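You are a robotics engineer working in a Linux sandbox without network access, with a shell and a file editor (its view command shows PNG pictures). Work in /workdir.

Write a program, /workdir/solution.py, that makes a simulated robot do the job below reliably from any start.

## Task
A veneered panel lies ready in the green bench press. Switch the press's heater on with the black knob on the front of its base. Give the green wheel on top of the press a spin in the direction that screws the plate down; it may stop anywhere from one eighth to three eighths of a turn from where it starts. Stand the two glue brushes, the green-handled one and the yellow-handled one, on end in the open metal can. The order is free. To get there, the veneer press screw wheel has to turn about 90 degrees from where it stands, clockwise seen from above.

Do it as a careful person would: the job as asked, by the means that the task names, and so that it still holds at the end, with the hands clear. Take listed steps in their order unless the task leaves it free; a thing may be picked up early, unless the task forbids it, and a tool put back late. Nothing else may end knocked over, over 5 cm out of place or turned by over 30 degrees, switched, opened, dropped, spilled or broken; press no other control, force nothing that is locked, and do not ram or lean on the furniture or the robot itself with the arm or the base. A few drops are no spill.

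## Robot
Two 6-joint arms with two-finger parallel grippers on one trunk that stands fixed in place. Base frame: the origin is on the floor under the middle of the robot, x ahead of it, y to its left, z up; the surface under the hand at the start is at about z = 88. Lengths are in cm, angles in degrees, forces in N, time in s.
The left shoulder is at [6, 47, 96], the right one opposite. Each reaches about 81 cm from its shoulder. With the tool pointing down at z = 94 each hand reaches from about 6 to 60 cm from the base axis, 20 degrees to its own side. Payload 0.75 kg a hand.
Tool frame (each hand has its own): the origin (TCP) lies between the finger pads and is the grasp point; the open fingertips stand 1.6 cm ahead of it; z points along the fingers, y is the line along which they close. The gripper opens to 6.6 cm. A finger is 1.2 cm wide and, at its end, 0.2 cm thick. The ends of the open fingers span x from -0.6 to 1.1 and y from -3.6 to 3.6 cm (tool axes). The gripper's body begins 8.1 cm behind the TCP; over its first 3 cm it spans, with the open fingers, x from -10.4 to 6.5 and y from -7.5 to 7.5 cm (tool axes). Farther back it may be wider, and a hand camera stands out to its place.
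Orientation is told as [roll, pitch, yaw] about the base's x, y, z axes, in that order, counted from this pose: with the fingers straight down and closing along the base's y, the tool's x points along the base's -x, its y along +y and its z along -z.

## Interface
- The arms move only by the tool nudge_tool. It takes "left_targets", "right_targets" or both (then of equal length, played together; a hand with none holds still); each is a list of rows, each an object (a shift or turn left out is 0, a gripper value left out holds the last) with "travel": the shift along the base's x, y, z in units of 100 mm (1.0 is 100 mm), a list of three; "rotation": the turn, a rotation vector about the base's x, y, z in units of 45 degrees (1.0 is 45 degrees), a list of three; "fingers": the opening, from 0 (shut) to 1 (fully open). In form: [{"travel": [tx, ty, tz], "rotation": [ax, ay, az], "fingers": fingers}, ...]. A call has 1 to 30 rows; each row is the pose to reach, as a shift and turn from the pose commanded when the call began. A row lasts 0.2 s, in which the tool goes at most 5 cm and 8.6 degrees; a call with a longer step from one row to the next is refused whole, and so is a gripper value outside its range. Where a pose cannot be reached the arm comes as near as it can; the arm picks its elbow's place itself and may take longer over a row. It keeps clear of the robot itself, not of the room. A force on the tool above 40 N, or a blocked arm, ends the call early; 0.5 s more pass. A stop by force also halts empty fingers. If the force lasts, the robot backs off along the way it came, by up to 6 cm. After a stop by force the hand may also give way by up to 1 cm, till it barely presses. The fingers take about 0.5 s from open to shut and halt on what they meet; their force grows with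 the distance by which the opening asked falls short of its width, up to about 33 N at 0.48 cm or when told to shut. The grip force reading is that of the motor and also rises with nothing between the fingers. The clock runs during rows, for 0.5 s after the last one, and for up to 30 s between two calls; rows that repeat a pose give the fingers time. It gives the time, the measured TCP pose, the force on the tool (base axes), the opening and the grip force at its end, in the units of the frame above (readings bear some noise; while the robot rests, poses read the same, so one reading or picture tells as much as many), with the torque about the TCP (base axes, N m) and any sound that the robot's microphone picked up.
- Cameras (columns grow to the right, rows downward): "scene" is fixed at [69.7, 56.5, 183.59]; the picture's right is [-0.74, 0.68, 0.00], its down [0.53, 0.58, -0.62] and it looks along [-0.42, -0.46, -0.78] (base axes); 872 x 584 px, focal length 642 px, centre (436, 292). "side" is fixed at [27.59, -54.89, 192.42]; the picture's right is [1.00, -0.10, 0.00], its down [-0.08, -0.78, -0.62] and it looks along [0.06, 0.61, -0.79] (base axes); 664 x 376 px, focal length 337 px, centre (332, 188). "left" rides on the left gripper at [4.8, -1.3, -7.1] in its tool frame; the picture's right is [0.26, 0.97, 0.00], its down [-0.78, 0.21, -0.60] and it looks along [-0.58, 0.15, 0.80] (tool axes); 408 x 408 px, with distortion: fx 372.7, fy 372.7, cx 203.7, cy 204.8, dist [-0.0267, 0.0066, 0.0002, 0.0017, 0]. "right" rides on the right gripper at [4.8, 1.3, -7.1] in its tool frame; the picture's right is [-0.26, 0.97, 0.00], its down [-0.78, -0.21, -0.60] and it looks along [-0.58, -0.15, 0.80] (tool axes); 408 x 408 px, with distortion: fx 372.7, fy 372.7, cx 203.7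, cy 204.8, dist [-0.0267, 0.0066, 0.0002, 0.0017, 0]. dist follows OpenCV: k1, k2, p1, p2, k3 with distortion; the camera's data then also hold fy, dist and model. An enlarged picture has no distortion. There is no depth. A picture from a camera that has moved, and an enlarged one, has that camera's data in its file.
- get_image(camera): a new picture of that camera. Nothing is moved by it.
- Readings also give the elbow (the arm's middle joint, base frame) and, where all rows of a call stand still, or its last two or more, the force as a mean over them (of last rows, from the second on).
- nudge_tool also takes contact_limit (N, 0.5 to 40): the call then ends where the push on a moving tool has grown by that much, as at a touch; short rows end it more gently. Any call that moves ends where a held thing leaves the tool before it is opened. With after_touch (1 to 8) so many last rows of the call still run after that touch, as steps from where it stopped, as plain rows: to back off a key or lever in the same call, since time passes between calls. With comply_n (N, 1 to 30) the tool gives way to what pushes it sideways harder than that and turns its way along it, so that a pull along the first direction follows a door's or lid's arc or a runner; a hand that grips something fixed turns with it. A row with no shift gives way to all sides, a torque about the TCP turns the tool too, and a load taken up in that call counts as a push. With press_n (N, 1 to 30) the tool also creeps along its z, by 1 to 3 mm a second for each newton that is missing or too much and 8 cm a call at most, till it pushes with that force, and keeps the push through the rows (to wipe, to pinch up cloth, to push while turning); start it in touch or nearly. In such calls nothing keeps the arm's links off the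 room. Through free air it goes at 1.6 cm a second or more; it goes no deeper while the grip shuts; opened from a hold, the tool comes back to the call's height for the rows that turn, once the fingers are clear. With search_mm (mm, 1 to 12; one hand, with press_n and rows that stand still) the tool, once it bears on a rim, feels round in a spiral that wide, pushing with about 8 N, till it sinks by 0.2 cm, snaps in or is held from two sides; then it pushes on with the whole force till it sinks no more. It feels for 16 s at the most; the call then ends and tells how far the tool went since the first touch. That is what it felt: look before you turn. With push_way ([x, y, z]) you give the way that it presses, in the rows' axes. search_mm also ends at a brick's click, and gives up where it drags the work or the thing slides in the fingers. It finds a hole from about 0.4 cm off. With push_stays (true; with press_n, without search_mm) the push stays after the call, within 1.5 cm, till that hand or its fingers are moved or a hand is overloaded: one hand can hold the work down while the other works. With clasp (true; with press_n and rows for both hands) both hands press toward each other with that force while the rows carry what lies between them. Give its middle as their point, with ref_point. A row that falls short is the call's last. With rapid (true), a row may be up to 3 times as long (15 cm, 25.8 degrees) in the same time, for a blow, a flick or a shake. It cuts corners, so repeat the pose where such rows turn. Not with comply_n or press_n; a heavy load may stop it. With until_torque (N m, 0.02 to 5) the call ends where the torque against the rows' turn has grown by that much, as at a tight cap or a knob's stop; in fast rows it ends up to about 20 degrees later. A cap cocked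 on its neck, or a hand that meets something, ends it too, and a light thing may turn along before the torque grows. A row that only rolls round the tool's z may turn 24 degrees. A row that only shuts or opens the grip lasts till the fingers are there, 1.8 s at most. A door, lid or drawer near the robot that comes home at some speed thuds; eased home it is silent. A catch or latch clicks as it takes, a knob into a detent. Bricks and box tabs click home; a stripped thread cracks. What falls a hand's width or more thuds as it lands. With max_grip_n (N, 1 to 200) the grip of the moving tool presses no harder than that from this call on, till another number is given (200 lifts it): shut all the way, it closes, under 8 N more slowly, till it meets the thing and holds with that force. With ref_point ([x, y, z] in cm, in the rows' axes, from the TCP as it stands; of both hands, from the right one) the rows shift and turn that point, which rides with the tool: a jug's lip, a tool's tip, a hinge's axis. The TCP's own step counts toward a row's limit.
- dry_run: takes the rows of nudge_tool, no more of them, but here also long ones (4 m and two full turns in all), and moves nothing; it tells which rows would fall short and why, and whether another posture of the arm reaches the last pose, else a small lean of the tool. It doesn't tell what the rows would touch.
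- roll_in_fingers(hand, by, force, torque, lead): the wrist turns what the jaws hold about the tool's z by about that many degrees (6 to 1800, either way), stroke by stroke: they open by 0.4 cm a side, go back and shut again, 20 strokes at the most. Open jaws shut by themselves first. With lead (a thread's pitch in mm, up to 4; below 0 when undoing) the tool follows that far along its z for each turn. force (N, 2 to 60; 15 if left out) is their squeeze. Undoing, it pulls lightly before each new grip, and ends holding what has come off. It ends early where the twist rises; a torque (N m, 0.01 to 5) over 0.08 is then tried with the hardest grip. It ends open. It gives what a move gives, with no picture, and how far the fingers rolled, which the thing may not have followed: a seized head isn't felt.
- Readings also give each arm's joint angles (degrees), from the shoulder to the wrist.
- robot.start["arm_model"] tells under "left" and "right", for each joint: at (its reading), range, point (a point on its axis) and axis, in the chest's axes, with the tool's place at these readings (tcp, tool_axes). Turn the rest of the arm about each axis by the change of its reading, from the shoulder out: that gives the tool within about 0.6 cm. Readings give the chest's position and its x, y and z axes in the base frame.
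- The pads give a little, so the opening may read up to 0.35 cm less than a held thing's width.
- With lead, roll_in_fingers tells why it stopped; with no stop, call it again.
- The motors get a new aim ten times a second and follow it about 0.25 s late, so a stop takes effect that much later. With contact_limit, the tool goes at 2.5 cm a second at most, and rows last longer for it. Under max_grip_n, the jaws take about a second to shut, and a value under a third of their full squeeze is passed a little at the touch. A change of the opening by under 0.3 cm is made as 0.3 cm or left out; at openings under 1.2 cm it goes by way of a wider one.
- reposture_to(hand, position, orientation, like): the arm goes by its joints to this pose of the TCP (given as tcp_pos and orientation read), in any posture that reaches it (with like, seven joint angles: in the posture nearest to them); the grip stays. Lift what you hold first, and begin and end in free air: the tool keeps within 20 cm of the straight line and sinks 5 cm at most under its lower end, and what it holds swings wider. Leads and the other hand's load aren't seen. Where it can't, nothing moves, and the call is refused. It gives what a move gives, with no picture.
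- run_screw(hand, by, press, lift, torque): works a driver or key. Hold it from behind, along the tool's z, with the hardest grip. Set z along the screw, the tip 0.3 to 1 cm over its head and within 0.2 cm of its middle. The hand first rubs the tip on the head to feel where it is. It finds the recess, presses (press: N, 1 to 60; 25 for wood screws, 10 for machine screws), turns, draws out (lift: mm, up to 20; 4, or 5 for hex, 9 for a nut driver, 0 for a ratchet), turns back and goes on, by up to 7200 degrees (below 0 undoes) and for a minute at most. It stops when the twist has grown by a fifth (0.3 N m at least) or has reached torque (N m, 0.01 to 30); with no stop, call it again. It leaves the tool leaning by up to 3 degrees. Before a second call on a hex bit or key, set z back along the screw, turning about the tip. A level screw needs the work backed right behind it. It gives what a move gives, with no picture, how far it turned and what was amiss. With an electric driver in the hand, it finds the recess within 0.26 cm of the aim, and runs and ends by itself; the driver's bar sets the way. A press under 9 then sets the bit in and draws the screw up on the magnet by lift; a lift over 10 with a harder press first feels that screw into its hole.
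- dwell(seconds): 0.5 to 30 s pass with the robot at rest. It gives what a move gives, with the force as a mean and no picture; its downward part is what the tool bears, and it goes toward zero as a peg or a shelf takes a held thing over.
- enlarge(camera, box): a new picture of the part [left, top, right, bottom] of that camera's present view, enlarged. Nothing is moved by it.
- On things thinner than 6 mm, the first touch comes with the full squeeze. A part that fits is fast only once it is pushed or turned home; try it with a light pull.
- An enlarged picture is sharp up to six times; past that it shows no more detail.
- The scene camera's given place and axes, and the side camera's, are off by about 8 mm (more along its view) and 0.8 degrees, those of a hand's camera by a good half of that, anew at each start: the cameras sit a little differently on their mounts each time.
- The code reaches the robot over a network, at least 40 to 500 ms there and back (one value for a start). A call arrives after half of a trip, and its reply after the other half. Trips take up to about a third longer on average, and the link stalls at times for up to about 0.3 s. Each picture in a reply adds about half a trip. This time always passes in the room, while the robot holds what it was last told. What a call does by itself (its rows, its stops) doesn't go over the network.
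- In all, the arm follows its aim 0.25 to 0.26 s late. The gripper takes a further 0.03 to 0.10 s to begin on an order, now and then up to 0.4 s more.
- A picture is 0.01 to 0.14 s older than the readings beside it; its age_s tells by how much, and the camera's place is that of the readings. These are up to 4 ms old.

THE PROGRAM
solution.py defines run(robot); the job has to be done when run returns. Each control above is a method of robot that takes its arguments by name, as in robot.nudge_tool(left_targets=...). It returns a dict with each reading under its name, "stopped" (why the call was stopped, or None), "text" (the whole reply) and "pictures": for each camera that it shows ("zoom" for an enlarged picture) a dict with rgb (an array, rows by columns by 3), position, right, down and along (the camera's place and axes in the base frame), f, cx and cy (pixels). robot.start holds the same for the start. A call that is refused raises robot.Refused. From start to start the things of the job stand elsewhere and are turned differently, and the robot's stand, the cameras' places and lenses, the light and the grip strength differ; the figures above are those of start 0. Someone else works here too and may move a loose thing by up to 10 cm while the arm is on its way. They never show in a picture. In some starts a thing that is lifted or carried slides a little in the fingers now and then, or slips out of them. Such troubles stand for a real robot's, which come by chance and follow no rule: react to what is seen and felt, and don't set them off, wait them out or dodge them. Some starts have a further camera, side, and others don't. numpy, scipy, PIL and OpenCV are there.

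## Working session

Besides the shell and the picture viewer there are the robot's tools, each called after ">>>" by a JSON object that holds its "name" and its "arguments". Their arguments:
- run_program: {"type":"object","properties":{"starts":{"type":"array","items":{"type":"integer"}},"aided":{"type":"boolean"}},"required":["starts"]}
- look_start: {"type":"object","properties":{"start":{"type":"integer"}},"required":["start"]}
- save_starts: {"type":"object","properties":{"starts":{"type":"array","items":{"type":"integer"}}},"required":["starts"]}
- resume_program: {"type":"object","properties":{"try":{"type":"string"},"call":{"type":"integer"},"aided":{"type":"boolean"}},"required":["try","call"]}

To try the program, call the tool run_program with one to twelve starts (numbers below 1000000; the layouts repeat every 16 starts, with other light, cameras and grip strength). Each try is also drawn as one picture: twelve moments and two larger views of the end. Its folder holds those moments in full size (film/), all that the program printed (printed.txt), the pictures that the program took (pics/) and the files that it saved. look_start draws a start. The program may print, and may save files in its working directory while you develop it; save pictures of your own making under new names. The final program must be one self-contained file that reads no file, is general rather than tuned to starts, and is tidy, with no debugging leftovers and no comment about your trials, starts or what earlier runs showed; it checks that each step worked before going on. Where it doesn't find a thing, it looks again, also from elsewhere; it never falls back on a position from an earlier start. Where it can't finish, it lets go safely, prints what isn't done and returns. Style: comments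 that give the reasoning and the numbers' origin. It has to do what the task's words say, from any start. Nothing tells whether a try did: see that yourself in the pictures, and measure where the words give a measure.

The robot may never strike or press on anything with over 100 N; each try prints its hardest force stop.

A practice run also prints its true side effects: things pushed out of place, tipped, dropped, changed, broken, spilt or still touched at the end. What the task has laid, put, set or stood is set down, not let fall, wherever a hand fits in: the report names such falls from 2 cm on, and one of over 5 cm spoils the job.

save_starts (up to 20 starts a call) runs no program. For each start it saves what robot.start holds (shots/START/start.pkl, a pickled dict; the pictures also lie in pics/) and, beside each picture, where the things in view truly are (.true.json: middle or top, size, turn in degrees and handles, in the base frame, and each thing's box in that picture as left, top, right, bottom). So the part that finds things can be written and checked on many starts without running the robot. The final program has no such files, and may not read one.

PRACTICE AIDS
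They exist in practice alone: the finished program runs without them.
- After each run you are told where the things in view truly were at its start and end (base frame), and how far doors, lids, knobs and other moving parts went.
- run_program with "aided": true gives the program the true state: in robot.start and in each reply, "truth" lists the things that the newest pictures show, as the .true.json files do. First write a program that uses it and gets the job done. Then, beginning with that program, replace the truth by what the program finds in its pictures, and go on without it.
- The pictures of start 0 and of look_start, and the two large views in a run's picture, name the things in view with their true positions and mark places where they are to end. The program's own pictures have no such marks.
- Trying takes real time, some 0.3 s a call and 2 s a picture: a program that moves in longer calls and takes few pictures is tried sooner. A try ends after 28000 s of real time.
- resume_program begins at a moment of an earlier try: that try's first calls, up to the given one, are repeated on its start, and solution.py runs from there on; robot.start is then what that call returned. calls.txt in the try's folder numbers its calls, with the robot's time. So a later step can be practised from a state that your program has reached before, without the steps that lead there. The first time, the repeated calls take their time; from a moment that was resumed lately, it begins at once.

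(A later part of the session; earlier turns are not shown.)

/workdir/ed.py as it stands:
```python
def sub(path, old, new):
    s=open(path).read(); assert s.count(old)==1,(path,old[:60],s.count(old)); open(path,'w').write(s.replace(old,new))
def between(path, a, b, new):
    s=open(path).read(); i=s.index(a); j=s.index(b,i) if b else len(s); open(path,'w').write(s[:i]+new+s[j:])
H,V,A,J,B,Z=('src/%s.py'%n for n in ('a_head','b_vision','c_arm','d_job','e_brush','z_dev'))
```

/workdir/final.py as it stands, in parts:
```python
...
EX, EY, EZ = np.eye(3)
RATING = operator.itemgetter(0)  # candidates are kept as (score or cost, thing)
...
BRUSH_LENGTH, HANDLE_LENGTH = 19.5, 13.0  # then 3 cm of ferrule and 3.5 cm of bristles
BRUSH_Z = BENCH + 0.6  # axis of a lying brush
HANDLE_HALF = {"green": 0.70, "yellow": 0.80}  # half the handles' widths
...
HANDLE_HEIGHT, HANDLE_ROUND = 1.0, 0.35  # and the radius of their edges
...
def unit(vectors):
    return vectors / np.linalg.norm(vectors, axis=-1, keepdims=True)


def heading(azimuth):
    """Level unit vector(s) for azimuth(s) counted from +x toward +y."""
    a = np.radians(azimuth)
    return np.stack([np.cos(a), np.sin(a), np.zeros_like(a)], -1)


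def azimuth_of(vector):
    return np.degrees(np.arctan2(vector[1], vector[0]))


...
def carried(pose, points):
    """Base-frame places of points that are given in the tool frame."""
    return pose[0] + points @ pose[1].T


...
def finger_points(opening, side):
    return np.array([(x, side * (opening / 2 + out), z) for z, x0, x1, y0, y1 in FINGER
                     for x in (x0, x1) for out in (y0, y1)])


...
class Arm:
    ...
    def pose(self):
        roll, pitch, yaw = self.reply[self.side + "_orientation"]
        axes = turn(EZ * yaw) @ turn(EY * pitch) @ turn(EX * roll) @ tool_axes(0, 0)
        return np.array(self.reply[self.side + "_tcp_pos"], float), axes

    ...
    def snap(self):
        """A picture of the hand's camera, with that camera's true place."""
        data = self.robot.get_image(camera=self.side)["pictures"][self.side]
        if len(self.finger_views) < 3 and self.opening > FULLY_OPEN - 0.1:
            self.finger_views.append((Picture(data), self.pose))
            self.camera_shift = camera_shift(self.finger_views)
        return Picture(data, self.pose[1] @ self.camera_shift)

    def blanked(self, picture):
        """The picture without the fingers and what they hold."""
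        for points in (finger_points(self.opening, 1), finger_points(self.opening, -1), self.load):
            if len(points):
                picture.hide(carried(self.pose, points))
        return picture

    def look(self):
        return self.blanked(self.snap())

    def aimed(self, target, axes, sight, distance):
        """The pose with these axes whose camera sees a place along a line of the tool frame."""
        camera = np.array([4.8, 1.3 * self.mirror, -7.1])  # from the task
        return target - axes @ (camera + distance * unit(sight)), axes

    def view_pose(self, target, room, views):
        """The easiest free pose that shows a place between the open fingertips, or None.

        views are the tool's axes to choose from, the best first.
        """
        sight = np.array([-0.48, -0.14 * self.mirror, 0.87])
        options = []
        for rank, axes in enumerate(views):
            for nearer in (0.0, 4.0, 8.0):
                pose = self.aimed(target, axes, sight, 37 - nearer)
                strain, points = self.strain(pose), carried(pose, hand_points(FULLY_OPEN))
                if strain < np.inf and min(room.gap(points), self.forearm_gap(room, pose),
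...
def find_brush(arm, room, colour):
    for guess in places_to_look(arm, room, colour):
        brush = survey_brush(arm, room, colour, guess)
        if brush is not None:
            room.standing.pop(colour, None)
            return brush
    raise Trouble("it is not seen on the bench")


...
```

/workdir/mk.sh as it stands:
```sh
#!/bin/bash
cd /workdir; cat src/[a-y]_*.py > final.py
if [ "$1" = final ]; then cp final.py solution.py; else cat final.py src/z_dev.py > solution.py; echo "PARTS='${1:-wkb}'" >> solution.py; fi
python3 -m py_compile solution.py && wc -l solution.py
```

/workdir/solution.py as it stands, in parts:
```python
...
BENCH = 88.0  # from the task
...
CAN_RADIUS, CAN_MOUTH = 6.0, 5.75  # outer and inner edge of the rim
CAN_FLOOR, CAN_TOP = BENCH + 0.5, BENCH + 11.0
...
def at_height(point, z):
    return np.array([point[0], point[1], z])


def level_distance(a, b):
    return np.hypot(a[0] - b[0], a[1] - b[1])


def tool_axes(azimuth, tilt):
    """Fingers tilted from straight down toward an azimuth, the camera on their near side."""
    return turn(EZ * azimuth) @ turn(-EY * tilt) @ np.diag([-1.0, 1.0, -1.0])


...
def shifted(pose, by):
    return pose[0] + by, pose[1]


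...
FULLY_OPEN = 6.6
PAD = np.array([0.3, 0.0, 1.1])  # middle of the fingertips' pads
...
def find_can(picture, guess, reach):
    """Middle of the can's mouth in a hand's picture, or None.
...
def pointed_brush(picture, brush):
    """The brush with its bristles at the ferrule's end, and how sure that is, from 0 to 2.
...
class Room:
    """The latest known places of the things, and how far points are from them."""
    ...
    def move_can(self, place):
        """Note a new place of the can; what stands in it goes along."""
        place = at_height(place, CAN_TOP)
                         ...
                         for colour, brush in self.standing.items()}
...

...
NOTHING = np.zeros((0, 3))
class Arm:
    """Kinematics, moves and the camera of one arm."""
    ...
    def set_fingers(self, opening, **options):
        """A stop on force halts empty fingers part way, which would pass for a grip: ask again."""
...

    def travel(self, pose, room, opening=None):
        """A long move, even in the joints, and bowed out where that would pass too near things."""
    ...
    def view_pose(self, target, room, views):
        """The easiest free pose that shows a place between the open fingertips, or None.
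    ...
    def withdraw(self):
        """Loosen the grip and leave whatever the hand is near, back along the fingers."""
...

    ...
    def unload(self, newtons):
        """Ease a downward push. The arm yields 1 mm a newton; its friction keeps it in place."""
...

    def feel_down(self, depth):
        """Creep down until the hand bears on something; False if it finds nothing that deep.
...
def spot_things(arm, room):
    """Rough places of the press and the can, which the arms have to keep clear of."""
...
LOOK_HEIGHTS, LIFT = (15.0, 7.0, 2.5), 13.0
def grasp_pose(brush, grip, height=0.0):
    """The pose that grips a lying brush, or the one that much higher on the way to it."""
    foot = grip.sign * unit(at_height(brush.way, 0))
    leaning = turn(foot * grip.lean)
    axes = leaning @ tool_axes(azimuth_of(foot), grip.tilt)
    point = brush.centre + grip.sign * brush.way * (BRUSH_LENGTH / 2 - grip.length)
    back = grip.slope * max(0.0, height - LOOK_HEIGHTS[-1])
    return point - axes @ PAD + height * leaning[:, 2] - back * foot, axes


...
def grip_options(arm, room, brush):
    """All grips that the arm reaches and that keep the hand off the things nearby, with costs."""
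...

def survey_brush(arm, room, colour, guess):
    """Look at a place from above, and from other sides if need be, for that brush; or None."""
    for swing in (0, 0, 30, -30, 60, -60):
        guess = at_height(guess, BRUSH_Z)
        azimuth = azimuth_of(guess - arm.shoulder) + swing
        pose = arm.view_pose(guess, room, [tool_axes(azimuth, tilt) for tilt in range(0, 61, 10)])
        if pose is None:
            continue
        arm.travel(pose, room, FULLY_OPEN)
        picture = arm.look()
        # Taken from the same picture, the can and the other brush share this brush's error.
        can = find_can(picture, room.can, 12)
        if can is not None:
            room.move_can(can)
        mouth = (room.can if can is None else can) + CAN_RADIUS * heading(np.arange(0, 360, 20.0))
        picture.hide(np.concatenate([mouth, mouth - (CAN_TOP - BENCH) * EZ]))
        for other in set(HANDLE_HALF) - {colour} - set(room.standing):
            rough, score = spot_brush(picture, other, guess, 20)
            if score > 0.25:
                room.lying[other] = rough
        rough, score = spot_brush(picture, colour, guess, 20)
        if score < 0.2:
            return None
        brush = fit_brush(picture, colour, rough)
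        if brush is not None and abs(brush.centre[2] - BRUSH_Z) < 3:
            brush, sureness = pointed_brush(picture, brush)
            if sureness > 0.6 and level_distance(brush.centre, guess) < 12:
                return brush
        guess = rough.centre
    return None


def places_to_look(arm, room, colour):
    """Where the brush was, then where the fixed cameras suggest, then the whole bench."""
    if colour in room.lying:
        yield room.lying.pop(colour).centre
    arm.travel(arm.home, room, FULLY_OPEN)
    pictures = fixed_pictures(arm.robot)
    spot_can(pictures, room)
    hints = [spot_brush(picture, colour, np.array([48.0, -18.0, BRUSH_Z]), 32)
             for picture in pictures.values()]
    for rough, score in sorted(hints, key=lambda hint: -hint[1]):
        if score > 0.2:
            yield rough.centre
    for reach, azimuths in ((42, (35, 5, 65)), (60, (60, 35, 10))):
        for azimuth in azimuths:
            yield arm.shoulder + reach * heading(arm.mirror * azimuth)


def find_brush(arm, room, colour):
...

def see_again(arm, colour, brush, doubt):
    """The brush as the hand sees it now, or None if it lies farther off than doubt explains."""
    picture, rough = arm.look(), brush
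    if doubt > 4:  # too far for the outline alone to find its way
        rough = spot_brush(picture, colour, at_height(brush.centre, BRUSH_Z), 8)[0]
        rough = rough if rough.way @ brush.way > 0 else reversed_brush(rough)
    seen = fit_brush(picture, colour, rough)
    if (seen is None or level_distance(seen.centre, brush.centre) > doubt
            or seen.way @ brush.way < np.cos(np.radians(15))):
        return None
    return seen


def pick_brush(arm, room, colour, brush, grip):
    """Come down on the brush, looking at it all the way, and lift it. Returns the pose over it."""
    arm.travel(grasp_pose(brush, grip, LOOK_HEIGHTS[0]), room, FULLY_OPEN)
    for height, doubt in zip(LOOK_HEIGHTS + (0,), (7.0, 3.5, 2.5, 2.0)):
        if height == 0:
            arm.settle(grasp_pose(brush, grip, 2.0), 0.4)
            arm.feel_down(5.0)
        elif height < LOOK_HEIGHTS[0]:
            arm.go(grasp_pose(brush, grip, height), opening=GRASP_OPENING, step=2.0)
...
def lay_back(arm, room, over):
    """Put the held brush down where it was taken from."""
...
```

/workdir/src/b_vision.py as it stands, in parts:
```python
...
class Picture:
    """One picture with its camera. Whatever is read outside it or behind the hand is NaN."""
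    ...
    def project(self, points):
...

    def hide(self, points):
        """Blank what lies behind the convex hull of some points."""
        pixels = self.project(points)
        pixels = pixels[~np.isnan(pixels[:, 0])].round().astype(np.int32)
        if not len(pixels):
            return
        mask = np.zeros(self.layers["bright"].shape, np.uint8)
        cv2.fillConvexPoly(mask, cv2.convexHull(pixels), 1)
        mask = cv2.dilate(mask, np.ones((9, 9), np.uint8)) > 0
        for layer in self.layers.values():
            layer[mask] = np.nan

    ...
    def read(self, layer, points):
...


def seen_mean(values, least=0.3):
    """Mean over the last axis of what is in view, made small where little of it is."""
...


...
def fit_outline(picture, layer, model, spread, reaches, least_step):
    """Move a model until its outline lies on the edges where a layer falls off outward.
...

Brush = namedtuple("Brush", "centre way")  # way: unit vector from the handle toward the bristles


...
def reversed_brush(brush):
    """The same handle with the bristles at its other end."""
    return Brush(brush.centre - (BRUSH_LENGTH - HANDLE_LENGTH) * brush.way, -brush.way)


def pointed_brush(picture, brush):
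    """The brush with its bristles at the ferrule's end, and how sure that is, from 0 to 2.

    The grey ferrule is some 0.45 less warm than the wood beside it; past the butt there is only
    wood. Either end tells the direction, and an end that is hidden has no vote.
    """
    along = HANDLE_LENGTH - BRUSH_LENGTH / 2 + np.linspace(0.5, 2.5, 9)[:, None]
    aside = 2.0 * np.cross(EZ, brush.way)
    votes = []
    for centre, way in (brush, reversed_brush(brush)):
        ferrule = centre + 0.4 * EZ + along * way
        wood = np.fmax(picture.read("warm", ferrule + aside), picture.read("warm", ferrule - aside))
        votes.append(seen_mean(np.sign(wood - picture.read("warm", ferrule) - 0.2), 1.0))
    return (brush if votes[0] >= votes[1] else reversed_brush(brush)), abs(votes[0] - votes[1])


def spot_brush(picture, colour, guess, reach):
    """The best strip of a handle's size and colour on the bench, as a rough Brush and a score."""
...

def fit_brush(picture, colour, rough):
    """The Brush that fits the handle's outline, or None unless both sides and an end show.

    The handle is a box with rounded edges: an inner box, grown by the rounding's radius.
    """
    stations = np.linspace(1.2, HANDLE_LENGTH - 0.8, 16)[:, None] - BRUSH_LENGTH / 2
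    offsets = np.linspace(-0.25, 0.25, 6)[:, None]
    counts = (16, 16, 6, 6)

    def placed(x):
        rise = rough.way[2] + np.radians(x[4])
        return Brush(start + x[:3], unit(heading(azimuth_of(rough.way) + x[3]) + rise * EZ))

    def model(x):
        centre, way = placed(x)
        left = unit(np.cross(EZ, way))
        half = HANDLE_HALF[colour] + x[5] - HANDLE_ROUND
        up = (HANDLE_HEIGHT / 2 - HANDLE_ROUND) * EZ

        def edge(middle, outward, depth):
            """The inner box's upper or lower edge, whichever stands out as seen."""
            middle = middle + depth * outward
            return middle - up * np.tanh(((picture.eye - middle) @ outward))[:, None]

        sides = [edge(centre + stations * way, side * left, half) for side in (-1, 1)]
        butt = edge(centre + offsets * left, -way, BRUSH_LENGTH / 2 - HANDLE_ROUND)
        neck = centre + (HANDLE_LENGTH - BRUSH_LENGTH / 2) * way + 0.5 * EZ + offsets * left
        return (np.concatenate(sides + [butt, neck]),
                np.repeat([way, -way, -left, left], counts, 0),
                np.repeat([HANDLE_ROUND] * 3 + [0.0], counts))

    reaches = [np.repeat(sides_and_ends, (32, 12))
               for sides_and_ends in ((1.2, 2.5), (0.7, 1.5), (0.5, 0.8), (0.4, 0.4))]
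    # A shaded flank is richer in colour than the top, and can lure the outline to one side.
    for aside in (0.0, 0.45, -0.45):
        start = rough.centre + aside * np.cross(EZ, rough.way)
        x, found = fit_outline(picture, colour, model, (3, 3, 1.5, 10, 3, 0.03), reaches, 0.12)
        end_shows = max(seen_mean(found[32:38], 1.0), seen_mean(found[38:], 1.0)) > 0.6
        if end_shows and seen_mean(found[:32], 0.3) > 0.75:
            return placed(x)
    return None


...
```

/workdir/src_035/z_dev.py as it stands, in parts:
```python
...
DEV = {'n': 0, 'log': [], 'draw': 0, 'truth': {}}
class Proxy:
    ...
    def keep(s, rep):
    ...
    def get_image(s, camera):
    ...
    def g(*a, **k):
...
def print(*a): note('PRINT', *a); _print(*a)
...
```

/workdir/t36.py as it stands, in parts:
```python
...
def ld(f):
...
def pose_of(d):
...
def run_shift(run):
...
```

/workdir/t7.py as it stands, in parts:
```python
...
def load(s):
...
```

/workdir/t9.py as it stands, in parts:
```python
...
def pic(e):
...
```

```bash
cd /workdir; cat > e7.py <<'E'
exec(open('ed.py').read())
sub(V,'''    def hide(self, points):
        """Blank what lies behind the convex hull of some points."""
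        pixels = self.project(points)
        pixels = pixels[~np.isnan(pixels[:, 0])].round().astype(np.int32)
        if not len(pixels):
            return
        mask = np.zeros(self.layers["bright"].shape, np.uint8)
        cv2.fillConvexPoly(mask, cv2.convexHull(pixels), 1)
        mask = cv2.dilate(mask, np.ones((9, 9), np.uint8)) > 0
        for layer in self.layers.values():
''','''    def silhouette(self, points, margin=0):
        """Mask of the pixels that the convex hull of some points covers."""
        pixels = self.project(points)
        pixels = pixels[~np.isnan(pixels[:, 0])].round().astype(np.int32)
        mask = np.zeros(self.layers["bright"].shape, np.uint8)
        if len(pixels):
            cv2.fillConvexPoly(mask, cv2.convexHull(pixels), 1)
        return cv2.dilate(mask, np.ones((2 * margin + 1,) * 2, np.uint8)) > 0

    def hide(self, points):
        """Blank what lies behind the convex hull of some points."""
        mask = self.silhouette(points, 4)
        for layer in self.layers.values():
''')
sub(V,'''Brush = namedtuple("Brush", "centre way")  # way: unit vector from the handle toward the bristles
''','''# way is the unit vector from the handle toward the bristles; on_edge, lying on its narrow side.
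Brush = namedtuple("Brush", "centre way on_edge", defaults=[False])
''')
sub(V,'''    return Brush(brush.centre - (BRUSH_LENGTH - HANDLE_LENGTH) * brush.way, -brush.way)
''','''    centre = brush.centre - (BRUSH_LENGTH - HANDLE_LENGTH) * brush.way
    return Brush(centre, -brush.way, brush.on_edge)
''')
sub(V,'for centre, way in (brush, reversed_brush(brush)):','for centre, way, _ in (brush, reversed_brush(brush)):')
sub(V,'''    counts = (16, 16, 6, 6)

    def placed(x):
        rise = rough.way[2] + np.radians(x[4])
        return Brush(start + x[:3], unit(heading(azimuth_of(rough.way) + x[3]) + rise * EZ))

    def model(x):
        centre, way = placed(x)
        left = unit(np.cross(EZ, way))
        half = HANDLE_HALF[colour] + x[5] - HANDLE_ROUND
        up = (HANDLE_HEIGHT / 2 - HANDLE_ROUND) * EZ
''','''    counts = (16, 16, 6, 6)
    half_width, half_height = HANDLE_HALF[colour], HANDLE_HEIGHT / 2
    if rough.on_edge:
        half_width, half_height = half_height, half_width

    def placed(x):
        way = heading(azimuth_of(rough.way) + x[3]) + (rough.way[2] + np.radians(x[4])) * EZ
        return Brush(start + x[:3], unit(way), rough.on_edge)

    def model(x):
        centre, way, _ = placed(x)
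        left = unit(np.cross(EZ, way))
        half = half_width + x[5] - HANDLE_ROUND
        up = (half_height - HANDLE_ROUND) * EZ
''')
sub(V,'''        end_shows = max(seen_mean(found[32:38], 1.0), seen_mean(found[38:], 1.0)) > 0.6
        if end_shows and seen_mean(found[:32], 0.3) > 0.75:
            return placed(x)
''','''        ends_show = seen_mean(found[32:].reshape(2, 6), 1.0) > 0.6
        if ends_show.any() and seen_mean(found[:32], 0.3) > 0.75:
            # Lying flat, a handle fits to 0.02 cm in width; on its edge it is too slim for that.
            if ends_show.all() and x[5] < -0.045 and not rough.on_edge:
                return fit_brush(picture, colour, rough._replace(on_edge=True))
            return placed(x)
''')
sub(A,'''    def look(self):
        return self.blanked(self.snap())
''','''    def look(self):
        return self.blanked(self.snap())

    def looks_at(self, place, reach):
        """The hand's picture, and then, if asked for, enlarged ones of a place in it.

        Beside the black fingers a bright bench can wash out. An enlarged picture is exposed for
        its own part of the view.
        """
        picture = self.look()
        yield picture
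        pixels = picture.project(place + reach * heading(np.arange(0, 360, 15.0)))
        pixels = np.clip(pixels[~np.isnan(pixels[:, 0])], 0, picture.layers["bright"].shape[::-1])
        if len(pixels) and np.ptp(pixels, axis=0).min() > 40:
            box = np.r_[pixels.min(0), pixels.max(0)].astype(int).tolist()
            for _ in range(2):  # the exposure also varies from one picture to the next
                data = self.robot.enlarge(camera=self.side, box=box)["pictures"]["zoom"]
                yield self.blanked(Picture(data, self.pose[1] @ self.camera_shift))
''')
E
python3 e7.py; cat > t40.py <<'E'
exec(open('t36.py').read().split("if __name__=='__main__':\n  D=")[0])
sh=run_shift('035_start163'); b=None
for n in (286,308,310,312,317,319,321):
    d=ld('runs/035_start163/pics/%03d_right.png'%n); pose=pose_of(d); p=Picture(d,pose[1]@sh)
    for s in (1,-1): p.hide(carried(pose,finger_points(6.6 if n not in(312,321) else 5,s)))
    r=spot_brush(p,'yellow',np.array([45,-30,BRUSH_Z]),8)[0]
    if n in (310,312,319,321): r=(r if r.way@keep.way>0 else reversed_brush(r))._replace(on_edge=keep.on_edge) if n in (310,319) else keep
    b=fit_brush(p,'yellow',r); x,f=fit_outline.last; keep=b or keep
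    print(n,b,x[3:],np.nansum(f[:32]),np.nansum(f[32:38]),np.nansum(f[38:]))
D=pickle.load(open('my/lying.pkl','rb'))
def one(x):
    if len(x['old'])<6: return
    r=Brush(np.array(x['old'][:3]),np.array(x['old'][3:6])); b=fit_brush(pic(x),x['colour'],r)
    return x['run'],x['n'],x['by'],b and b.on_edge,fit_outline.last[0][5]
from multiprocessing import Pool
with Pool() as P: R=[r for r in P.map(one,D) if r]
print(len(R),[r for r in R if r[3] is not False],np.percentile([r[4] for r in R],[0,1,5,50,95,100]))
E
python3 t40.py
```

```text
286 Brush(centre=array([ 45.37, -30.48,  88.52]), way=array([-0.99, -0.13,  0.03]), on_edge=False) [-0.43  1.84  0.02] 32.0 6.0 6.0
308 Brush(centre=array([ 45.41, -31.83,  89.26]), way=array([-0.98, -0.18,  0.08]), on_edge=True) [-1.81  4.86  0.08] 32.0 6.0 6.0
310 None [ 5.35 -0.17 -0.02] 11.0 0.0 4.0
312 None [0. 0. 0.] 0.0 0.0 0.0
317 Brush(centre=array([ 45.43, -31.8 ,  88.99]), way=array([-0.98, -0.18,  0.08]), on_edge=True) [-1.76  4.79  0.08] 32.0 6.0 6.0
319 Brush(centre=array([ 44.77, -29.55,  87.23]), way=array([-0.97, -0.23,  0.09]), on_edge=True) [1.26 5.09 0.02] 32.0 2.0 6.0
321 Brush(centre=array([ 44.86, -29.18,  88.55]), way=array([-0.97, -0.23,  0.05]), on_edge=True) [ 0.3  -1.93  0.01] 31.0 0.0 6.0
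507 [('019_start99', 49, 'see_again', True, np.float64(0.013022374814982599))] [-0.06 -0.03 -0.02  0.01  0.02  0.05]
```

```bash
cd /workdir; cat > e8.py <<'E'
exec(open('ed.py').read())
sub(A,'''    def looks_at(self, place, reach):
        """The hand's picture, and then, if asked for, enlarged ones of a place in it.

        Beside the black fingers a bright bench can wash out. An enlarged picture is exposed for
        its own part of the view.
        """
        picture = self.look()
        yield picture
''','''    def with_close_ups(self, picture, place, reach):
        """The hand's present picture, and then, as they are asked for, enlarged ones of a place.

        Beside the black fingers a bright bench can wash out. An enlarged picture is exposed for
        its own part of the view.
        """
        yield picture
''')
between(B,'def survey_brush(','def places_to_look(','''def survey_brush(arm, room, colour, guess):
    """Look at a place from above, and from other sides if need be, for that brush; or None."""
    for swing in (0, 0, 30, -30, 60, -60):
        guess = at_height(guess, BRUSH_Z)
        azimuth = azimuth_of(guess - arm.shoulder) + swing
        pose = arm.view_pose(guess, room, [tool_axes(azimuth, tilt) for tilt in range(0, 61, 10)])
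        if pose is None:
            continue
        arm.travel(pose, room, FULLY_OPEN)
        whole = arm.look()
        # Taken from the same picture, the can and the other brush share this brush's error.
        can = find_can(whole, room.can, 12)
        if can is not None:
            room.move_can(can)
        mouth = (room.can if can is None else can) + CAN_RADIUS * heading(np.arange(0, 360, 20.0))
        can_hull = np.concatenate([mouth, mouth - (CAN_TOP - BENCH) * EZ])
        whole.hide(can_hull)
        for other in set(HANDLE_HALF) - {colour} - set(room.standing):
            rough, score = spot_brush(whole, other, guess, 20)
            if score > 0.25:
                room.lying[other] = rough
        hints = []
        for picture in arm.with_close_ups(whole, guess, 12):
            picture.hide(can_hull)
            rough, score = spot_brush(picture, colour, guess, 20)
            if score < 0.2:
                continue
            hints.append(rough.centre)
            brush = fit_brush(picture, colour, rough)
            if brush is not None and abs(brush.centre[2] - BRUSH_Z) < 3:
                brush, sureness = pointed_brush(picture, brush)
                if sureness > 0.6 and level_distance(brush.centre, guess) < 12:
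                    return brush
        if not hints:
            return None
        guess = hints[0]
    return None


''')
between(B,'def see_again(','def pick_brush(','''def see_again(arm, colour, brush, doubt):
    """The brush as the hand sees it now, or None if it lies farther off than doubt explains."""
    middle = brush.centre - (BRUSH_LENGTH - HANDLE_LENGTH) / 2 * brush.way
    for picture in arm.with_close_ups(arm.look(), middle, HANDLE_LENGTH / 2 + doubt / 2):
        rough = brush
        if doubt > 4:  # too far for the outline alone to find its way
            rough = spot_brush(picture, colour, at_height(brush.centre, BRUSH_Z), 8)[0]
            rough = rough if rough.way @ brush.way > 0 else reversed_brush(rough)
        seen = fit_brush(picture, colour, rough._replace(on_edge=brush.on_edge))
        if (seen is not None and level_distance(seen.centre, brush.centre) < doubt
                and seen.way @ brush.way > np.cos(np.radians(15))):
            return seen
    return None


''')
sub(B,'''    back = grip.slope * max(0.0, height - LOOK_HEIGHTS[-1])
    return point - axes @ PAD + height * leaning[:, 2] - back * foot, axes
''','''    # Of leaning fingers the lower has to meet the brush first, or the upper would ride over it.
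    point = point + 0.02 * grip.lean * np.cross(EZ, foot)
    back = grip.slope * max(0.0, height - LOOK_HEIGHTS[-1])
    return point - axes @ PAD + height * leaning[:, 2] - back * foot, axes
''')
E
python3 e8.py; cat ed.py; cat > x1.py <<'E'

def run(robot):
    robot.start['pictures'] = {**robot.get_image(camera='right')['pictures'], **robot.get_image(camera='scene')['pictures']}
    robot = Proxy(robot); arm = Arm(robot, 'right'); room = Room(); room.wheel = None
    spot_things(arm, room); out = []
    for colour, sign, lean, weak, height in EXP:
        try:
            brush = find_brush(arm, room, colour)
            opts = [(c, g) for c, g in grip_options(arm, room, brush) if g.sign == sign and g.lean == lean]
            if not opts: print(colour, sign, lean, 'no grip'); room.lying[colour] = brush; continue
            grip = min(opts)[1]
            _go = arm.go
            def go(*poses, **o):
                if len(arm.load) and weak:
                    arm.go = _go
                    arm.set_fingers(0, max_grip_n=weak)
                    for k in range(1, height + 1):
                        _go(shifted(arm.pose, 2.5 * EZ), step=0.5)
                        out.append(dict(colour=colour, grip=tuple(grip), data=arm.snap().data, pose=arm.pose, w=arm.opening, shift=arm.camera_shift, truth=dict(DEV['truth'])))
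                        t = DEV['truth']['glue brush' if colour == 'green' else 'hide glue brush']; print('   ', t['centre'], t['tilt'], arm.opening)
                    arm.set_fingers(0, max_grip_n=200); return
                _go(*poses, **o)
            arm.go = go
            try: over = pick_brush(arm, room, colour, brush, grip)
            finally: arm.go = _go
            arm.snap(); t = DEV['truth']['glue brush' if colour == 'green' else 'hide glue brush']
            print(colour, grip, 'held', arm.opening, t['centre'], t['tilt'])
            if weak: arm.set_fingers(0, max_grip_n=weak); arm.go(shifted(over, -9 * EZ), step=0.5); arm.feel_down(6); arm.unload(6); arm.set_fingers(3.0, max_grip_n=200); arm.load = NOTHING; arm.go(over)
            else: lay_back(arm, room, over)
            room.lying[colour] = brush
        except Trouble as t:
            print(colour, sign, lean, 'TROUBLE', t); arm.withdraw()
    pickle.dump(out, open('swing.pkl', 'wb'))
E
./mk.sh b; cat x1.py >> solution.py; echo "EXP=[('yellow',1,0,1.0,6),('yellow',-1,0,1.0,6),('yellow',1,28,0,0),('yellow',1,-28,0,0),('yellow',-1,28,0,0),('yellow',-1,-28,0,0),('green',1,0,1.0,6),('green',-1,0,1.0,6)]" >> solution.py
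```

```text
def sub(path, old, new):
    s=open(path).read(); assert s.count(old)==1,(path,old[:60],s.count(old)); open(path,'w').write(s.replace(old,new))
def between(path, a, b, new):
    s=open(path).read(); i=s.index(a); j=s.index(b,i) if b else len(s); open(path,'w').write(s[:i]+new+s[j:])
H,V,A,J,B,Z=('src/%s.py'%n for n in ('a_head','b_vision','c_arm','d_job','e_brush','z_dev'))
1648 solution.py
```

>>> {"name": "resume_program", "arguments": {"try": "035_start160", "call": 50, "aided": true}}

```text
start 160: the program ran to its end; ended at 476 s after 225 calls; force stops 1, the hardest at 41 N; side effects: none; picture: runs/037_start160/film.png
truly, at the start (base frame, cm): veneer press heater switch middle [46.8, 36.0, 91.6], turned to -0.0 degrees (shut 0.0, open 90.0); veneer press screw wheel middle [62.7, 23.0, 122.3], turned to 0.0 degrees (shut 0.0, open 1800.0); glue brush middle [33.9, -11.6, 88.6], turned 105.0 degrees; boiler can middle [45.0, -8.0, 93.5], turned 0.0 degrees; hide glue brush middle [35.7, -27.2, 88.6], turned 7.0 degrees; glue rag middle [35.3, -44.7, 88.3], its own corners [[26.9, -52.5, 88.4], [42.6, -53.0, 88.3], [43.4, -37.3, 88.3], [27.7, -36.8, 88.4]], 100% lying open; brad tacker trigger middle [60.8, -67.0, 104.3], slid to -0.0 (shut 0.0, open 0.4); veneer press platen middle [63.0, 23.0, 103.2], slid to 0.0 (shut 0.0, open 4.0); brad tacker safety nose middle [57.6, -67.0, 89.1], slid to -0.0 (shut 0.0, open 0.4); tack cloth middle [36.2, 73.3, 80.3], its own corners [[28.6, 63.9, 80.4], [45.2, 65.7, 80.4], [43.6, 82.3, 80.3], [27.0, 80.5, 80.4]], 100% lying open
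truly, at the end (base frame, cm): veneer press heater switch middle [46.8, 36.0, 91.6], turned to 90.0 degrees (shut 0.0, open 90.0); veneer press screw wheel middle [63.0, 23.3, 122.3], turned to 85.9 degrees (shut 0.0, open 1800.0); glue brush middle [34.2, -11.9, 88.6], turned 104.0 degrees; boiler can middle [45.0, -8.0, 93.5], turned 0.0 degrees; hide glue brush middle [36.2, -36.1, 88.9], turned -5.0 degrees; glue rag middle [35.3, -44.7, 88.3], its own corners [[26.9, -52.5, 88.4], [42.5, -53.0, 88.3], [43.3, -37.4, 88.3], [27.7, -36.8, 88.4]], 100% lying open; wooden mallet middle [66.9, -13.0, 91.2], turned 5.0 degrees; veneer press platen middle [63.0, 23.0, 103.0], slid to 0.19 (shut 0.0, open 4.0); plywood back panel middle [69.0, -43.0, 88.9], turned 2.0 degrees
truly, parts that move: veneer press heater switch turns from 0 (shut) to 90 (open) degrees: -0 at the start, -0 to 90 on the way, 90 at the end; veneer press screw wheel turns from 0 (shut) to 1800 (open) degrees: 0 at the start, 0 to 85.9 on the way, 85.9 at the end; brad tacker trigger slides from 0 (shut) to 4 (open) mm: -0 at the start, -0 to -0 on the way, -0 at the end; veneer press platen slides from 0 (shut) to 40 (open) mm: 0 at the start, 0 to 1.9 on the way, 1.9 at the end; brad tacker safety nose slides from 0 (shut) to 4 (open) mm: -0 at the start, -0 to -0 on the way, -0 at the end; knob drawer slides from 0 (shut) to 306 (open) mm: 0 at the start, 0 to 0 on the way, 0 at the end; glide drawer slides from 0 (shut) to 306 (open) mm: 0 at the start, 0 to 0 on the way, 0 at the end; clamp cupboard door turns from 0 (shut) to 100 (open) degrees: 0 at the start, 0 to 0 on the way, 0 at the end
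    [35.2, -27.6, 89.7] 4 1.58
    [35.3, -27.5, 92.2] 4 1.58
    [35.4, -27.5, 94.7] 4 1.58
    [35.4, -27.5, 96.9] 3 1.58
    [35.6, -27.4, 99.4] 3 1.58
    [35.7, -27.4, 101.8] 3 1.58
yellow Grip(sign=1, length=14.5, tilt=10, lean=0, slope=np.float64(0.32786534072933016)) held 1.49 [35.7, -27.3, 101.9] 3
    [35.3, -28.2, 90.0] 1 1.78
yellow -1 0 TROUBLE stopped in row 6 (right hand): the held thing left the tool; the commanded pose is now the measured one
yellow 1 28 TROUBLE stopped in row 2 (right hand): the force on the tool passed its limit at 41 N (the readings are from after the stop); the commanded pose is now the measured one
yellow Grip(sign=1, length=14.5, tilt=0, lean=-28, slope=np.float64(0.47278456090290455)) held 1.09 [36.0, -35.1, 98.8] 121
yellow 1 -28 TROUBLE out of reach
yellow -1 28 TROUBLE it does not lie where it was seen
yellow -1 -28 TROUBLE it does not lie where it was seen
    [33.7, -11.8, 89.9] 3 1.58
    [33.8, -11.8, 91.8] 4 1.58
    [33.8, -11.8, 93.9] 4 1.57
    [33.9, -11.6, 96.7] 4 1.57
    [34.0, -11.5, 99.7] 3 1.57
    [34.0, -11.6, 103.3] 2 1.57
green Grip(sign=1, length=16.5, tilt=10, lean=0, slope=np.float64(0.0)) held 1.49 [34.1, -11.6, 103.4] 2
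    [33.8, -12.0, 89.3] 2 1.58
    [33.7, -11.9, 91.9] 2 1.58
    [33.9, -11.8, 94.4] 2 1.58
    [33.8, -11.7, 96.9] 2 1.58
    [33.8, -11.7, 99.3] 2 1.58
    [33.9, -11.6, 101.8] 2 1.58
green Grip(sign=-1, length=14.5, tilt=20, lean=0, slope=np.float64(0.8595254494944288)) held 1.49 [33.9, -11.7, 102.0] 1
```

```bash
cd /workdir; grep -n "PRINT" runs/037_start160/trace.txt | cut -c1-70 | sed -n 8,14p; awk '/yellow -1 0 TROUBLE/{f=1} f{print} /yellow -1 -28 TROUBLE/{exit}' runs/037_start160/trace.txt | grep -v -E "camera_shift|find_can|pointed|spot_brush green" | sed -E "s/ +/ /g; s/\(\[ ?/[/g; s/\]\)/]/g; s/, / /g; s/\('[gb]'[^)]*\)//g" | cut -c1-150
```

```text
118:PRINT   [35.3, -28.2, 90.0] 1 1.78
120:PRINT yellow -1 0 TROUBLE stopped in row 6 (right hand): the held 
150:PRINT yellow 1 28 TROUBLE stopped in row 2 (right hand): the force
196:PRINT yellow Grip(sign=1, length=14.5, tilt=0, lean=-28, slope=np.
197:PRINT yellow 1 -28 TROUBLE out of reach
232:PRINT yellow -1 28 TROUBLE it does not lie where it was seen
262:PRINT yellow -1 -28 TROUBLE it does not lie where it was seen
PRINT yellow -1 0 TROUBLE stopped in row 6 (right hand): the held thing left the tool; the commanded pose is now the measured one
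#72 set_fingers r t201 n3 p [ 31.52 -28.68 93.86] F [ 1 -2 0] w 3.30 q [ 47 -16 136 -28 41 57] max_grip_n=200 
#73 withdraw r t204 n7 p [ 27.86 -29.24 102.05] F [ 3 0 -11] w 3.30 q [ 54 -27 128 -24 62 53] 
#74 travel r t208 n16 p [ 33.72 -17.56 91.59] F [-12 -8 0] w 6.60 q [ 39 6 113 22 48 -81] 
#75 pic scene [  ('h' [35.4 -29.7 88.9] 10.0 90 1.9)]
 spot_can -> [ 46.23 -10.82 99. ]
 spot_brush yellow -> ([36.62 -33.48 88.6 ] -168 0.71)
#76 travel r t214 n14 p [ 23.85 -34.54 113.09] F [ 1 1 -10] w 6.60 q [ 36 -24 100 -1 105 11] 
#77 pic right 
 spot_brush yellow -> ([36.6  -31.33 88.6 ] -172 0.32)
 fit_brush yellow -> [37.31 -31.48 86.98] [-0.99 -0.15 -0. ] on_edge=False)| x [ 0.7 -0.22 -0.03] on 38/44
#78 travel r t222 n25 p [ 40.58 -24.31 101.75] F [-17 -16 -7] w 6.60 q [ 41 29 62 -18 114 -148] 
#79 pic right 
 spot_brush yellow -> ([42.23 -29.33 88.6 ] 8 0.61)
 fit_brush yellow -> None| x [ 3.41 -5.42 -0.06] on 19/44
#80 enlarge
 spot_brush yellow -> ([35.83 -30.45 88.6 ] -168 0.79)
 fit_brush yellow -> [31.86 -33.26 83.64] [-0.99 -0.16 0. ] on_edge=False)| x [-2.78 0.16 -0.07] on 32/35
#81 pick_brush r t226 n7 p [ 36.28 -28.71 90.93] F [16 14 7] w 5.00 q [ 41 20 97 -18 87 -141] 
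#82 pic right 
 fit_brush yellow -> [31.13 -32.39 85.31] [-0.98 -0.19 0.01] on_edge=False)| x [1.54 0.21 0. ] on 34/37
#83 pick_brush r t228 n2 p [ 36.08 -28.96 90.98] F [-12 -10 -2] w 5.00 q [ 41 17 102 -18 81 -141] STOP stopped in row 2 (right hand): the force on the
PRINT yellow 1 28 TROUBLE stopped in row 2 (right hand): the force on the tool passed its limit at 41 N (the readings are from after the stop); the co
#84 set_fingers r t229 n3 p [ 36.08 -28.95 91.01] F [-9 -8 -1] w 5.00 q [ 41 17 101 -18 82 -141] max_grip_n=200 
#85 withdraw r t231 n7 p [ 36.62 -25.59 99.51] F [-6 -8 -7] w 5.00 q [ 44 17 84 -17 100 -143] 
#86 travel r t235 n15 p [ 33.91 -17.27 90.56] F [12 11 -1] w 6.60 q [ 41 8 114 17 45 -77] 
#87 pic scene 
 spot_can -> [ 46.23 -10.82 99. ]
 spot_brush yellow -> ([42.98 -32.12 88.6 ] 12 0.71)
#88 travel r t241 n14 p [ 30.1 -33.04 113.79] F [ 2 2 -8] w 6.60 q [ 32 -13 89 -2 105 9] 
#89 pic right 
 spot_brush yellow -> ([36.36 -31.18 88.6 ] -172 0.46)
 fit_brush yellow -> [36.56 -31.49 87.6 ] [-0.99 -0.16 -0.05] on_edge=False)| x [ 1.03 -2.92 -0.07] on 41/44
#90 travel r t250 n30 p [ 47.24 -37.05 102.7 ] F [-18 -1 -5] w 6.60 q [ 1 16 80 27 92 171] 
#91 pic right 
 spot_brush yellow -> ([41.78 -30.23 88.6 ] 8 0.55)
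 fit_brush yellow -> [34.82 -30.55 88.27] [-0.98 -0.18 0.05] on_edge=False)| x [ 2.41 2.72 -0.04] on 44/44
#92 pick_brush r t253 n6 p [ 42.18 -32.85 94.42] F [18 1 0] w 5.00 q [ 8 10 104 30 71 167] 
#93 pic right 
 fit_brush yellow -> [24.19 -27.12 80.75] [-0.97 -0.22 0.08] on_edge=False)| x [ 2.44 2.07 -0.1 ] on 38/44
#94 enlarge
 fit_brush yellow -> [34.88 -30.34 88.43] [-0.98 -0.18 0.01] on_edge=True)| x [-0.13 -1.93 -0.02] on 44/44
 fit_brush yellow -> [34.88 -30.34 88.43] [-0.98 -0.18 0.01] on_edge=True)| x [-0.13 -1.93 -0.02] on 44/44
#95 pick_brush r t256 n3 p [ 39.49 -30.54 91.73] F [16 3 -1] w 5.00 q [ 12 8 113 32 62 165] 
#96 pic right 
 fit_brush yellow -> [34.72 -30.11 88.38] [-0.98 -0.19 0.02] on_edge=True)| x [0.86 0.44 0.01] on 37/37
#97 settle r t257 n2 p [ 39.21 -30.01 91.52] F [11 2 0] w 5.00 q [ 13 8 114 32 61 165] 
#98 settle r t258 n2 p [ 39.23 -30.06 91.52] F [-4 0 3] w 5.00 q [ 12 8 114 32 61 164] 
#99 settle r t260 n2 p [ 39.17 -30.22 90.95] F [-6 0 2] w 5.00 q [ 12 9 114 32 61 164] 
#100 feel_down r t262 n8 p [ 39.29 -30.18 90.27] F [-3 -2 9] w 4.92 q [ 12 10 114 33 60 163] press_n=6 
#101 feel_down r t264 n8 p [ 39.29 -30.18 90.28] F [-2 -3 10] w 4.93 q [ 12 10 114 33 60 163] press_n=6 
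#102 pic right 
 fit_brush yellow -> [34.59 -30.06 88.37] [-0.98 -0.19 0.02] on_edge=True)| x [-0.13 -0.32 -0.01] on 37/37
#103 unload r t266 n1 p [ 39.28 -30.18 90.28] F [-4 -2 6] w 4.94 q [ 12 10 114 33 60 163] 
#104 set_fingers r t268 n3 p [ 39.24 -30.2 90.23] F [ 0 -1 3] w 2.64 q [ 12 10 114 33 60 163] 
#105 feel_down r t270 n8 p [ 39.34 -30.29 89.67] F [-2 -4 7] w 2.59 q [ 12 10 114 34 59 163] press_n=6 
#106 feel_down r t272 n8 p [ 39.34 -30.3 89.67] F [-1 -4 12] w 2.59 q [ 12 10 115 34 59 163] press_n=6 
#107 unload r t273 n1 p [ 39.33 -30.29 89.68] F [-2 -3 3] w 2.60 q [ 12 10 115 34 59 163] 
#108 set_fingers r t275 n3 p [ 39.25 -30.19 89.68] F [-5 -2 2] w 1.10 q [ 12 10 114 33 59 163] 
#109 pick_brush r t278 n9 p [ 40. -35.01 99.34] F [ 1 1 -10] w 1.09 q [ 4 4 103 28 80 167] 
#110 pic right [  ('h' [36.0 -35.1 98.8] 9.0 121 3.0)]
PRINT yellow Grip(sign=1 length=14.5 tilt=0 lean=-28 slope=np.float64(0.47278456090290455)) held 1.09 [36.0 -35.1 98.8] 121
PRINT yellow 1 -28 TROUBLE out of reach
#111 set_fingers r t280 n3 p [ 40.01 -35.08 99.46] F [ 1 1 -9] w 3.29 q [ 4 4 103 28 80 167] max_grip_n=200 
#112 withdraw r t282 n7 p [ 41.14 -38.76 108.78] F [-6 1 -9] w 3.29 q [ -1 3 86 28 98 170] 
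#113 travel r t289 n30 p [ 38.35 -22.54 96.56] F [3 0 7] w 6.59 q [ 28 6 104 22 64 -9] 
#114 travel r t292 n13 p [ 34.25 -17.62 91.91] F [4 2 6] w 6.59 q [ 40 6 113 17 47 -77] 
#115 pic scene [  ('h' [36.2 -36.1 88.9] -5.0 29 1.9)]
 spot_can -> [ 46.13 -10.72 99. ]
 spot_brush yellow -> ([39.86 -40.07 88.6 ] 176 0.27)
#116 travel r t298 n15 p [ 26.58 -38.68 112.88] F [ 1 2 -9] w 6.59 q [ 22 -23 100 0 105 10] 
#117 pic right 
 spot_brush yellow -> ([36.84 -37.62 88.6 ] 172 0.42)
 fit_brush yellow -> [36.59 -38.06 88.96] [-0.99 0.11 0.01] on_edge=False)| x [1.91 0.57 0.02] on 39/44
#118 travel r t303 n7 p [ 20.08 -43.43 104.05] F [ 4 -4 8] w 6.59 q [-36 -58 141 34 90 -22] 
#119 pic right 
 spot_brush yellow -> ([31.18 -35.91 88.6 ] 172 0.17)
 fit_brush yellow -> None| x [ 1. 0.13 -0.01] on 15/44
#120 enlarge
 spot_brush yellow -> ([34.48 -37.41 88.6 ] 172 0.47)
 fit_brush yellow -> [36.53 -36.26 85.97] [-0.99 0.12 0. ] on_edge=False)| x [ 1.33 0.04 -0.06] on 40/44
#121 pick_brush r t307 n8 p [ 27.4 -38.6 93.35] F [-2 -2 8] w 4.99 q [ 2 -37 154 35 41 -9] 
#122 pic right 
 fit_brush yellow -> None| x [ 2.47 -0.04 -0. ] on 17/44
#123 enlarge
 fit_brush yellow -> None| x [ -3.66 -18.11 -0.45] on 26/44
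#124 enlarge
 fit_brush yellow -> None| x [ -3.66 -18.15 -0.44] on 23/44
#125 pick_brush r t311 n7 p [ 20.15 -41.25 99.41] F [ 7 3 -9] w 4.99 q [-18 -60 150 31 77 -10] 
PRINT yellow -1 28 TROUBLE it does not lie where it was seen
#126 set_fingers r t312 n3 p [ 20.09 -41.27 99.46] F [ 7 3 -8] w 4.99 q [-19 -60 150 31 77 -10] max_grip_n=200 
#127 withdraw r t314 n7 p [ 17.29 -44.21 108.37] F [ -2 9 -11] w 4.99 q [-55 -59 132 35 109 -32] 
#128 travel r t319 n18 p [ 34.02 -18.37 90.94] F [-10 -8 1] w 6.59 q [ 38 6 115 21 46 -81] 
#129 pic scene 
 spot_can -> [ 46.13 -10.72 99. ]
 spot_brush yellow -> ([39.86 -40.07 88.6 ] 176 0.27)
#130 travel r t325 n15 p [ 27.11 -38.03 113.11] F [ 0 1 -10] w 6.59 q [ 24 -22 98 -1 105 11] 
#131 pic right 
 spot_brush yellow -> ([37.14 -37.62 88.6 ] 172 0.45)
 fit_brush yellow -> [36.62 -38.05 89.11] [-0.99 0.11 0. ] on_edge=False)| x [1.79 0.28 0.02] on 40/44
#132 travel r t330 n7 p [ 21.39 -29.71 104.25] F [0 1 7] w 6.59 q [ 71 -14 115 -27 100 72] 
#133 pic right 
 spot_brush yellow -> ([39.9 -36.8 88.6] 172 0.41)
 fit_brush yellow -> [42.51 -38.75 86.03] [-0.99 0.11 0. ] on_edge=False)| x [ 1.72 0.08 -0.04] on 38/44
#134 pick_brush r t333 n9 p [ 34.05 -34.37 93.24] F [1 2 7] w 4.99 q [ 45 0 123 -36 70 63] 
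#135 pic right 
 fit_brush yellow -> None| x [-0.56 2.76 0. ] on 28/44
#136 enlarge
 fit_brush yellow -> [37.53 -36.56 89.09] [-1.  0.05 -0.07] on_edge=False)| x [ 3.44 -4.02 0.03] on 38/44
#137 enlarge
 fit_brush yellow -> [37.4  -36.45 89.2 ] [-1.  0.06 -0.06] on_edge=False)| x [ 2.99 -3.55 0.01] on 38/44
#138 pick_brush r t337 n7 p [ 27.92 -30.54 99.29] F [ 2 -1 -9] w 4.99 q [ 58 -5 116 -30 88 64] 
PRINT yellow -1 -28 TROUBLE it does not lie where it was seen
```

```bash
cd /workdir; cat > e9.py <<'E'
exec(open('ed.py').read())
sub(V,'''# way is the unit vector from the handle toward the bristles; on_edge, lying on its narrow side.
Brush = namedtuple("Brush", "centre way on_edge", defaults=[False])
''','''Brush = namedtuple("Brush", "centre way")  # way: unit vector from the handle toward the bristles
''')
sub(V,'''    centre = brush.centre - (BRUSH_LENGTH - HANDLE_LENGTH) * brush.way
    return Brush(centre, -brush.way, brush.on_edge)
''','''    return Brush(brush.centre - (BRUSH_LENGTH - HANDLE_LENGTH) * brush.way, -brush.way)
''')
sub(V,'for centre, way, _ in (brush, reversed_brush(brush)):','for centre, way in (brush, reversed_brush(brush)):')
sub(V,'def fit_brush(picture, colour, rough):','def fit_handle(picture, colour, rough, half_width, half_height):')
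sub(V,'''    half_width, half_height = HANDLE_HALF[colour], HANDLE_HEIGHT / 2
    if rough.on_edge:
        half_width, half_height = half_height, half_width
''','')
sub(V,'''        way = heading(azimuth_of(rough.way) + x[3]) + (rough.way[2] + np.radians(x[4])) * EZ
        return Brush(start + x[:3], unit(way), rough.on_edge)
''','''        rise = rough.way[2] + np.radians(x[4])
        return Brush(start + x[:3], unit(heading(azimuth_of(rough.way) + x[3]) + rise * EZ))
''')
sub(V,'centre, way, _ = placed(x)','centre, way = placed(x)')
sub(V,'''        ends_show = seen_mean(found[32:].reshape(2, 6), 1.0) > 0.6
        if ends_show.any() and seen_mean(found[:32], 0.3) > 0.75:
            # Lying flat, a handle fits to 0.02 cm in width; on its edge it is too slim for that.
            if ends_show.all() and x[5] < -0.045 and not rough.on_edge:
                return fit_brush(picture, colour, rough._replace(on_edge=True))
            return placed(x)
    return None
''','''        end_shows = max(seen_mean(found[32:38], 1.0), seen_mean(found[38:], 1.0)) > 0.6
        if end_shows and seen_mean(found[:32], 0.3) > 0.75:
            return placed(x)
    return None


def fit_brush(picture, colour, rough):
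    """The brush that lies on the bench near a rough place, or None.

    The handle's width tells its distance. One that has rolled onto its narrow side would seem
    sunk into the bench, so it is fitted both ways. The hand's own error explains up to 3 cm.
    """
    halves = HANDLE_HALF[colour], HANDLE_HEIGHT / 2
    best = (3.0, None)
    for section, handicap in ((halves, 0.0), (halves[::-1], 0.5)):
        brush = fit_handle(picture, colour, rough, *section)
        if brush is not None:
            best = min(best, (abs(brush.centre[2] - BRUSH_Z - 0.4) + handicap, brush), key=RATING)
    return best[1]
''')
sub(B,'rough._replace(on_edge=brush.on_edge)','rough')
sub(B,'if brush is not None and abs(brush.centre[2] - BRUSH_Z) < 3:','if brush is not None:')
E
python3 e9.py; cat > t40.py <<'E'
exec(open('t36.py').read().split("if __name__=='__main__':\n  D=")[0])
def both(p,colour,r):
    h=HANDLE_HALF[colour],0.5; a,b=fit_handle(p,colour,r,*h),fit_handle(p,colour,r,*h[::-1]); c=fit_brush(p,colour,r)
    return a,b,c,('none' if c is None else 'flat' if a is not None and np.allclose(a.centre,c.centre) else 'edge')
if __name__=='__main__':
  D=pickle.load(open('my/lying.pkl','rb'))
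  def one(k):
    x=D[k]
    if len(x['old'])<6: return
    p=pic(x); r=Brush(np.array(x['old'][:3]),np.array(x['old'][3:6])); prev=D[k-1]
    if x['by']=='see_again' and prev['by']=='see_again' and prev['colour']==x['colour'] and len(prev['old'])>5 and 0<x['n']-prev['n']<9: r=Brush(np.array(prev['old'][:3]),np.array(prev['old'][3:6]))
    else:
        s=spot_brush(p,x['colour'],at_height(r.centre,BRUSH_Z),8)[0]; r=s if s.way@r.way>0 else reversed_brush(s)
    a,b,c,k=both(p,x['colour'],r)
    return x['run'],x['n'],x['by'],x['colour'],k,a and a.centre,b and b.centre,x['truth']['tilt']
  from multiprocessing import Pool
  with Pool() as P: R=[r for r in P.map(one,range(len(D))) if r]
  print(len(R))
  for r in R:
    if r[4]!='flat': print(*r)
E
python3 t40.py
```

```text
507
017_start10 133 see_again yellow edge [ 44.87 -30.65  88.12] [ 42.67 -30.2   89.06] 0
017_start10 137 see_again yellow edge [ 44.51 -30.61  88.32] [ 42.7  -30.11  88.96] 0
018_start67 99 see_again yellow edge [ 46.43 -28.84  88.01] [ 44.83 -28.69  88.88] 0
018_start68 84 survey_brush yellow edge [ 37.14 -22.89  87.81] [ 36.61 -23.19  89.05] 0
018_start68 86 see_again yellow edge [ 36.75 -24.83  87.03] [ 33.74 -24.33  90.18] 0
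019_start111 189 see_again yellow edge [ 37.81 -34.23  87.62] [ 35.21 -34.19  89.31] 0
019_start111 193 see_again yellow edge [ 38.05 -34.27  87.74] [ 36.28 -34.22  88.74] 0
019_start96 49 see_again green edge [ 33.56 -12.89  88.15] [ 33.81 -14.46  89.1 ] 0
019_start96 53 see_again green edge [ 33.43 -12.26  87.86] [ 33.66 -13.63  88.4 ] 0
019_start99 116 see_again yellow edge [ 46.35 -28.84  88.  ] [ 44.69 -28.66  88.93] 0
020_start103 72 see_again green none None None 0
020_start111 55 see_again green edge [ 31.88 -24.43  88.28] [ 29.65 -24.74  89.15] 0
020_start111 123 see_again yellow edge [ 37.79 -34.16  87.7 ] [ 35.1  -34.19  89.43] 0
020_start111 127 see_again yellow edge [ 38.02 -34.31  87.81] [ 36.51 -34.23  88.65] 0
020_start111 148 see_again yellow edge [ 36.98 -34.55  87.68] [ 34.46 -34.6   89.33] 0
020_start111 152 see_again yellow edge [ 37.33 -34.64  87.68] [ 35.62 -34.61  88.66] 0
020_start116 88 survey_brush yellow edge [ 36.99 -22.98  87.85] [ 36.38 -23.31  89.23] 0
025_start132 90 survey_brush yellow edge [ 37.14 -23.12  87.76] [ 36.61 -23.41  89.01] 0
025_start132 92 see_again yellow edge [ 36.84 -24.88  86.86] [ 34.1  -24.43  89.8 ] 0
025_start132 152 survey_brush yellow edge [ 37.12 -23.18  87.9 ] [ 36.68 -23.46  89.04] 0
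033_start143 76 see_again green edge [ 32.37 -24.7   88.14] [ 29.09 -25.38  88.91] 0
033_start143 141 see_again yellow edge [ 37.54 -34.23  87.93] [ 35.41 -34.32  89.34] 0
033_start143 145 see_again yellow edge [ 37.87 -34.28  87.87] [ 36.32 -34.29  88.72] 0
034_start131 113 see_again yellow edge [ 52.53 -27.86  88.06] [ 50.9  -27.8   89.05] 0
```

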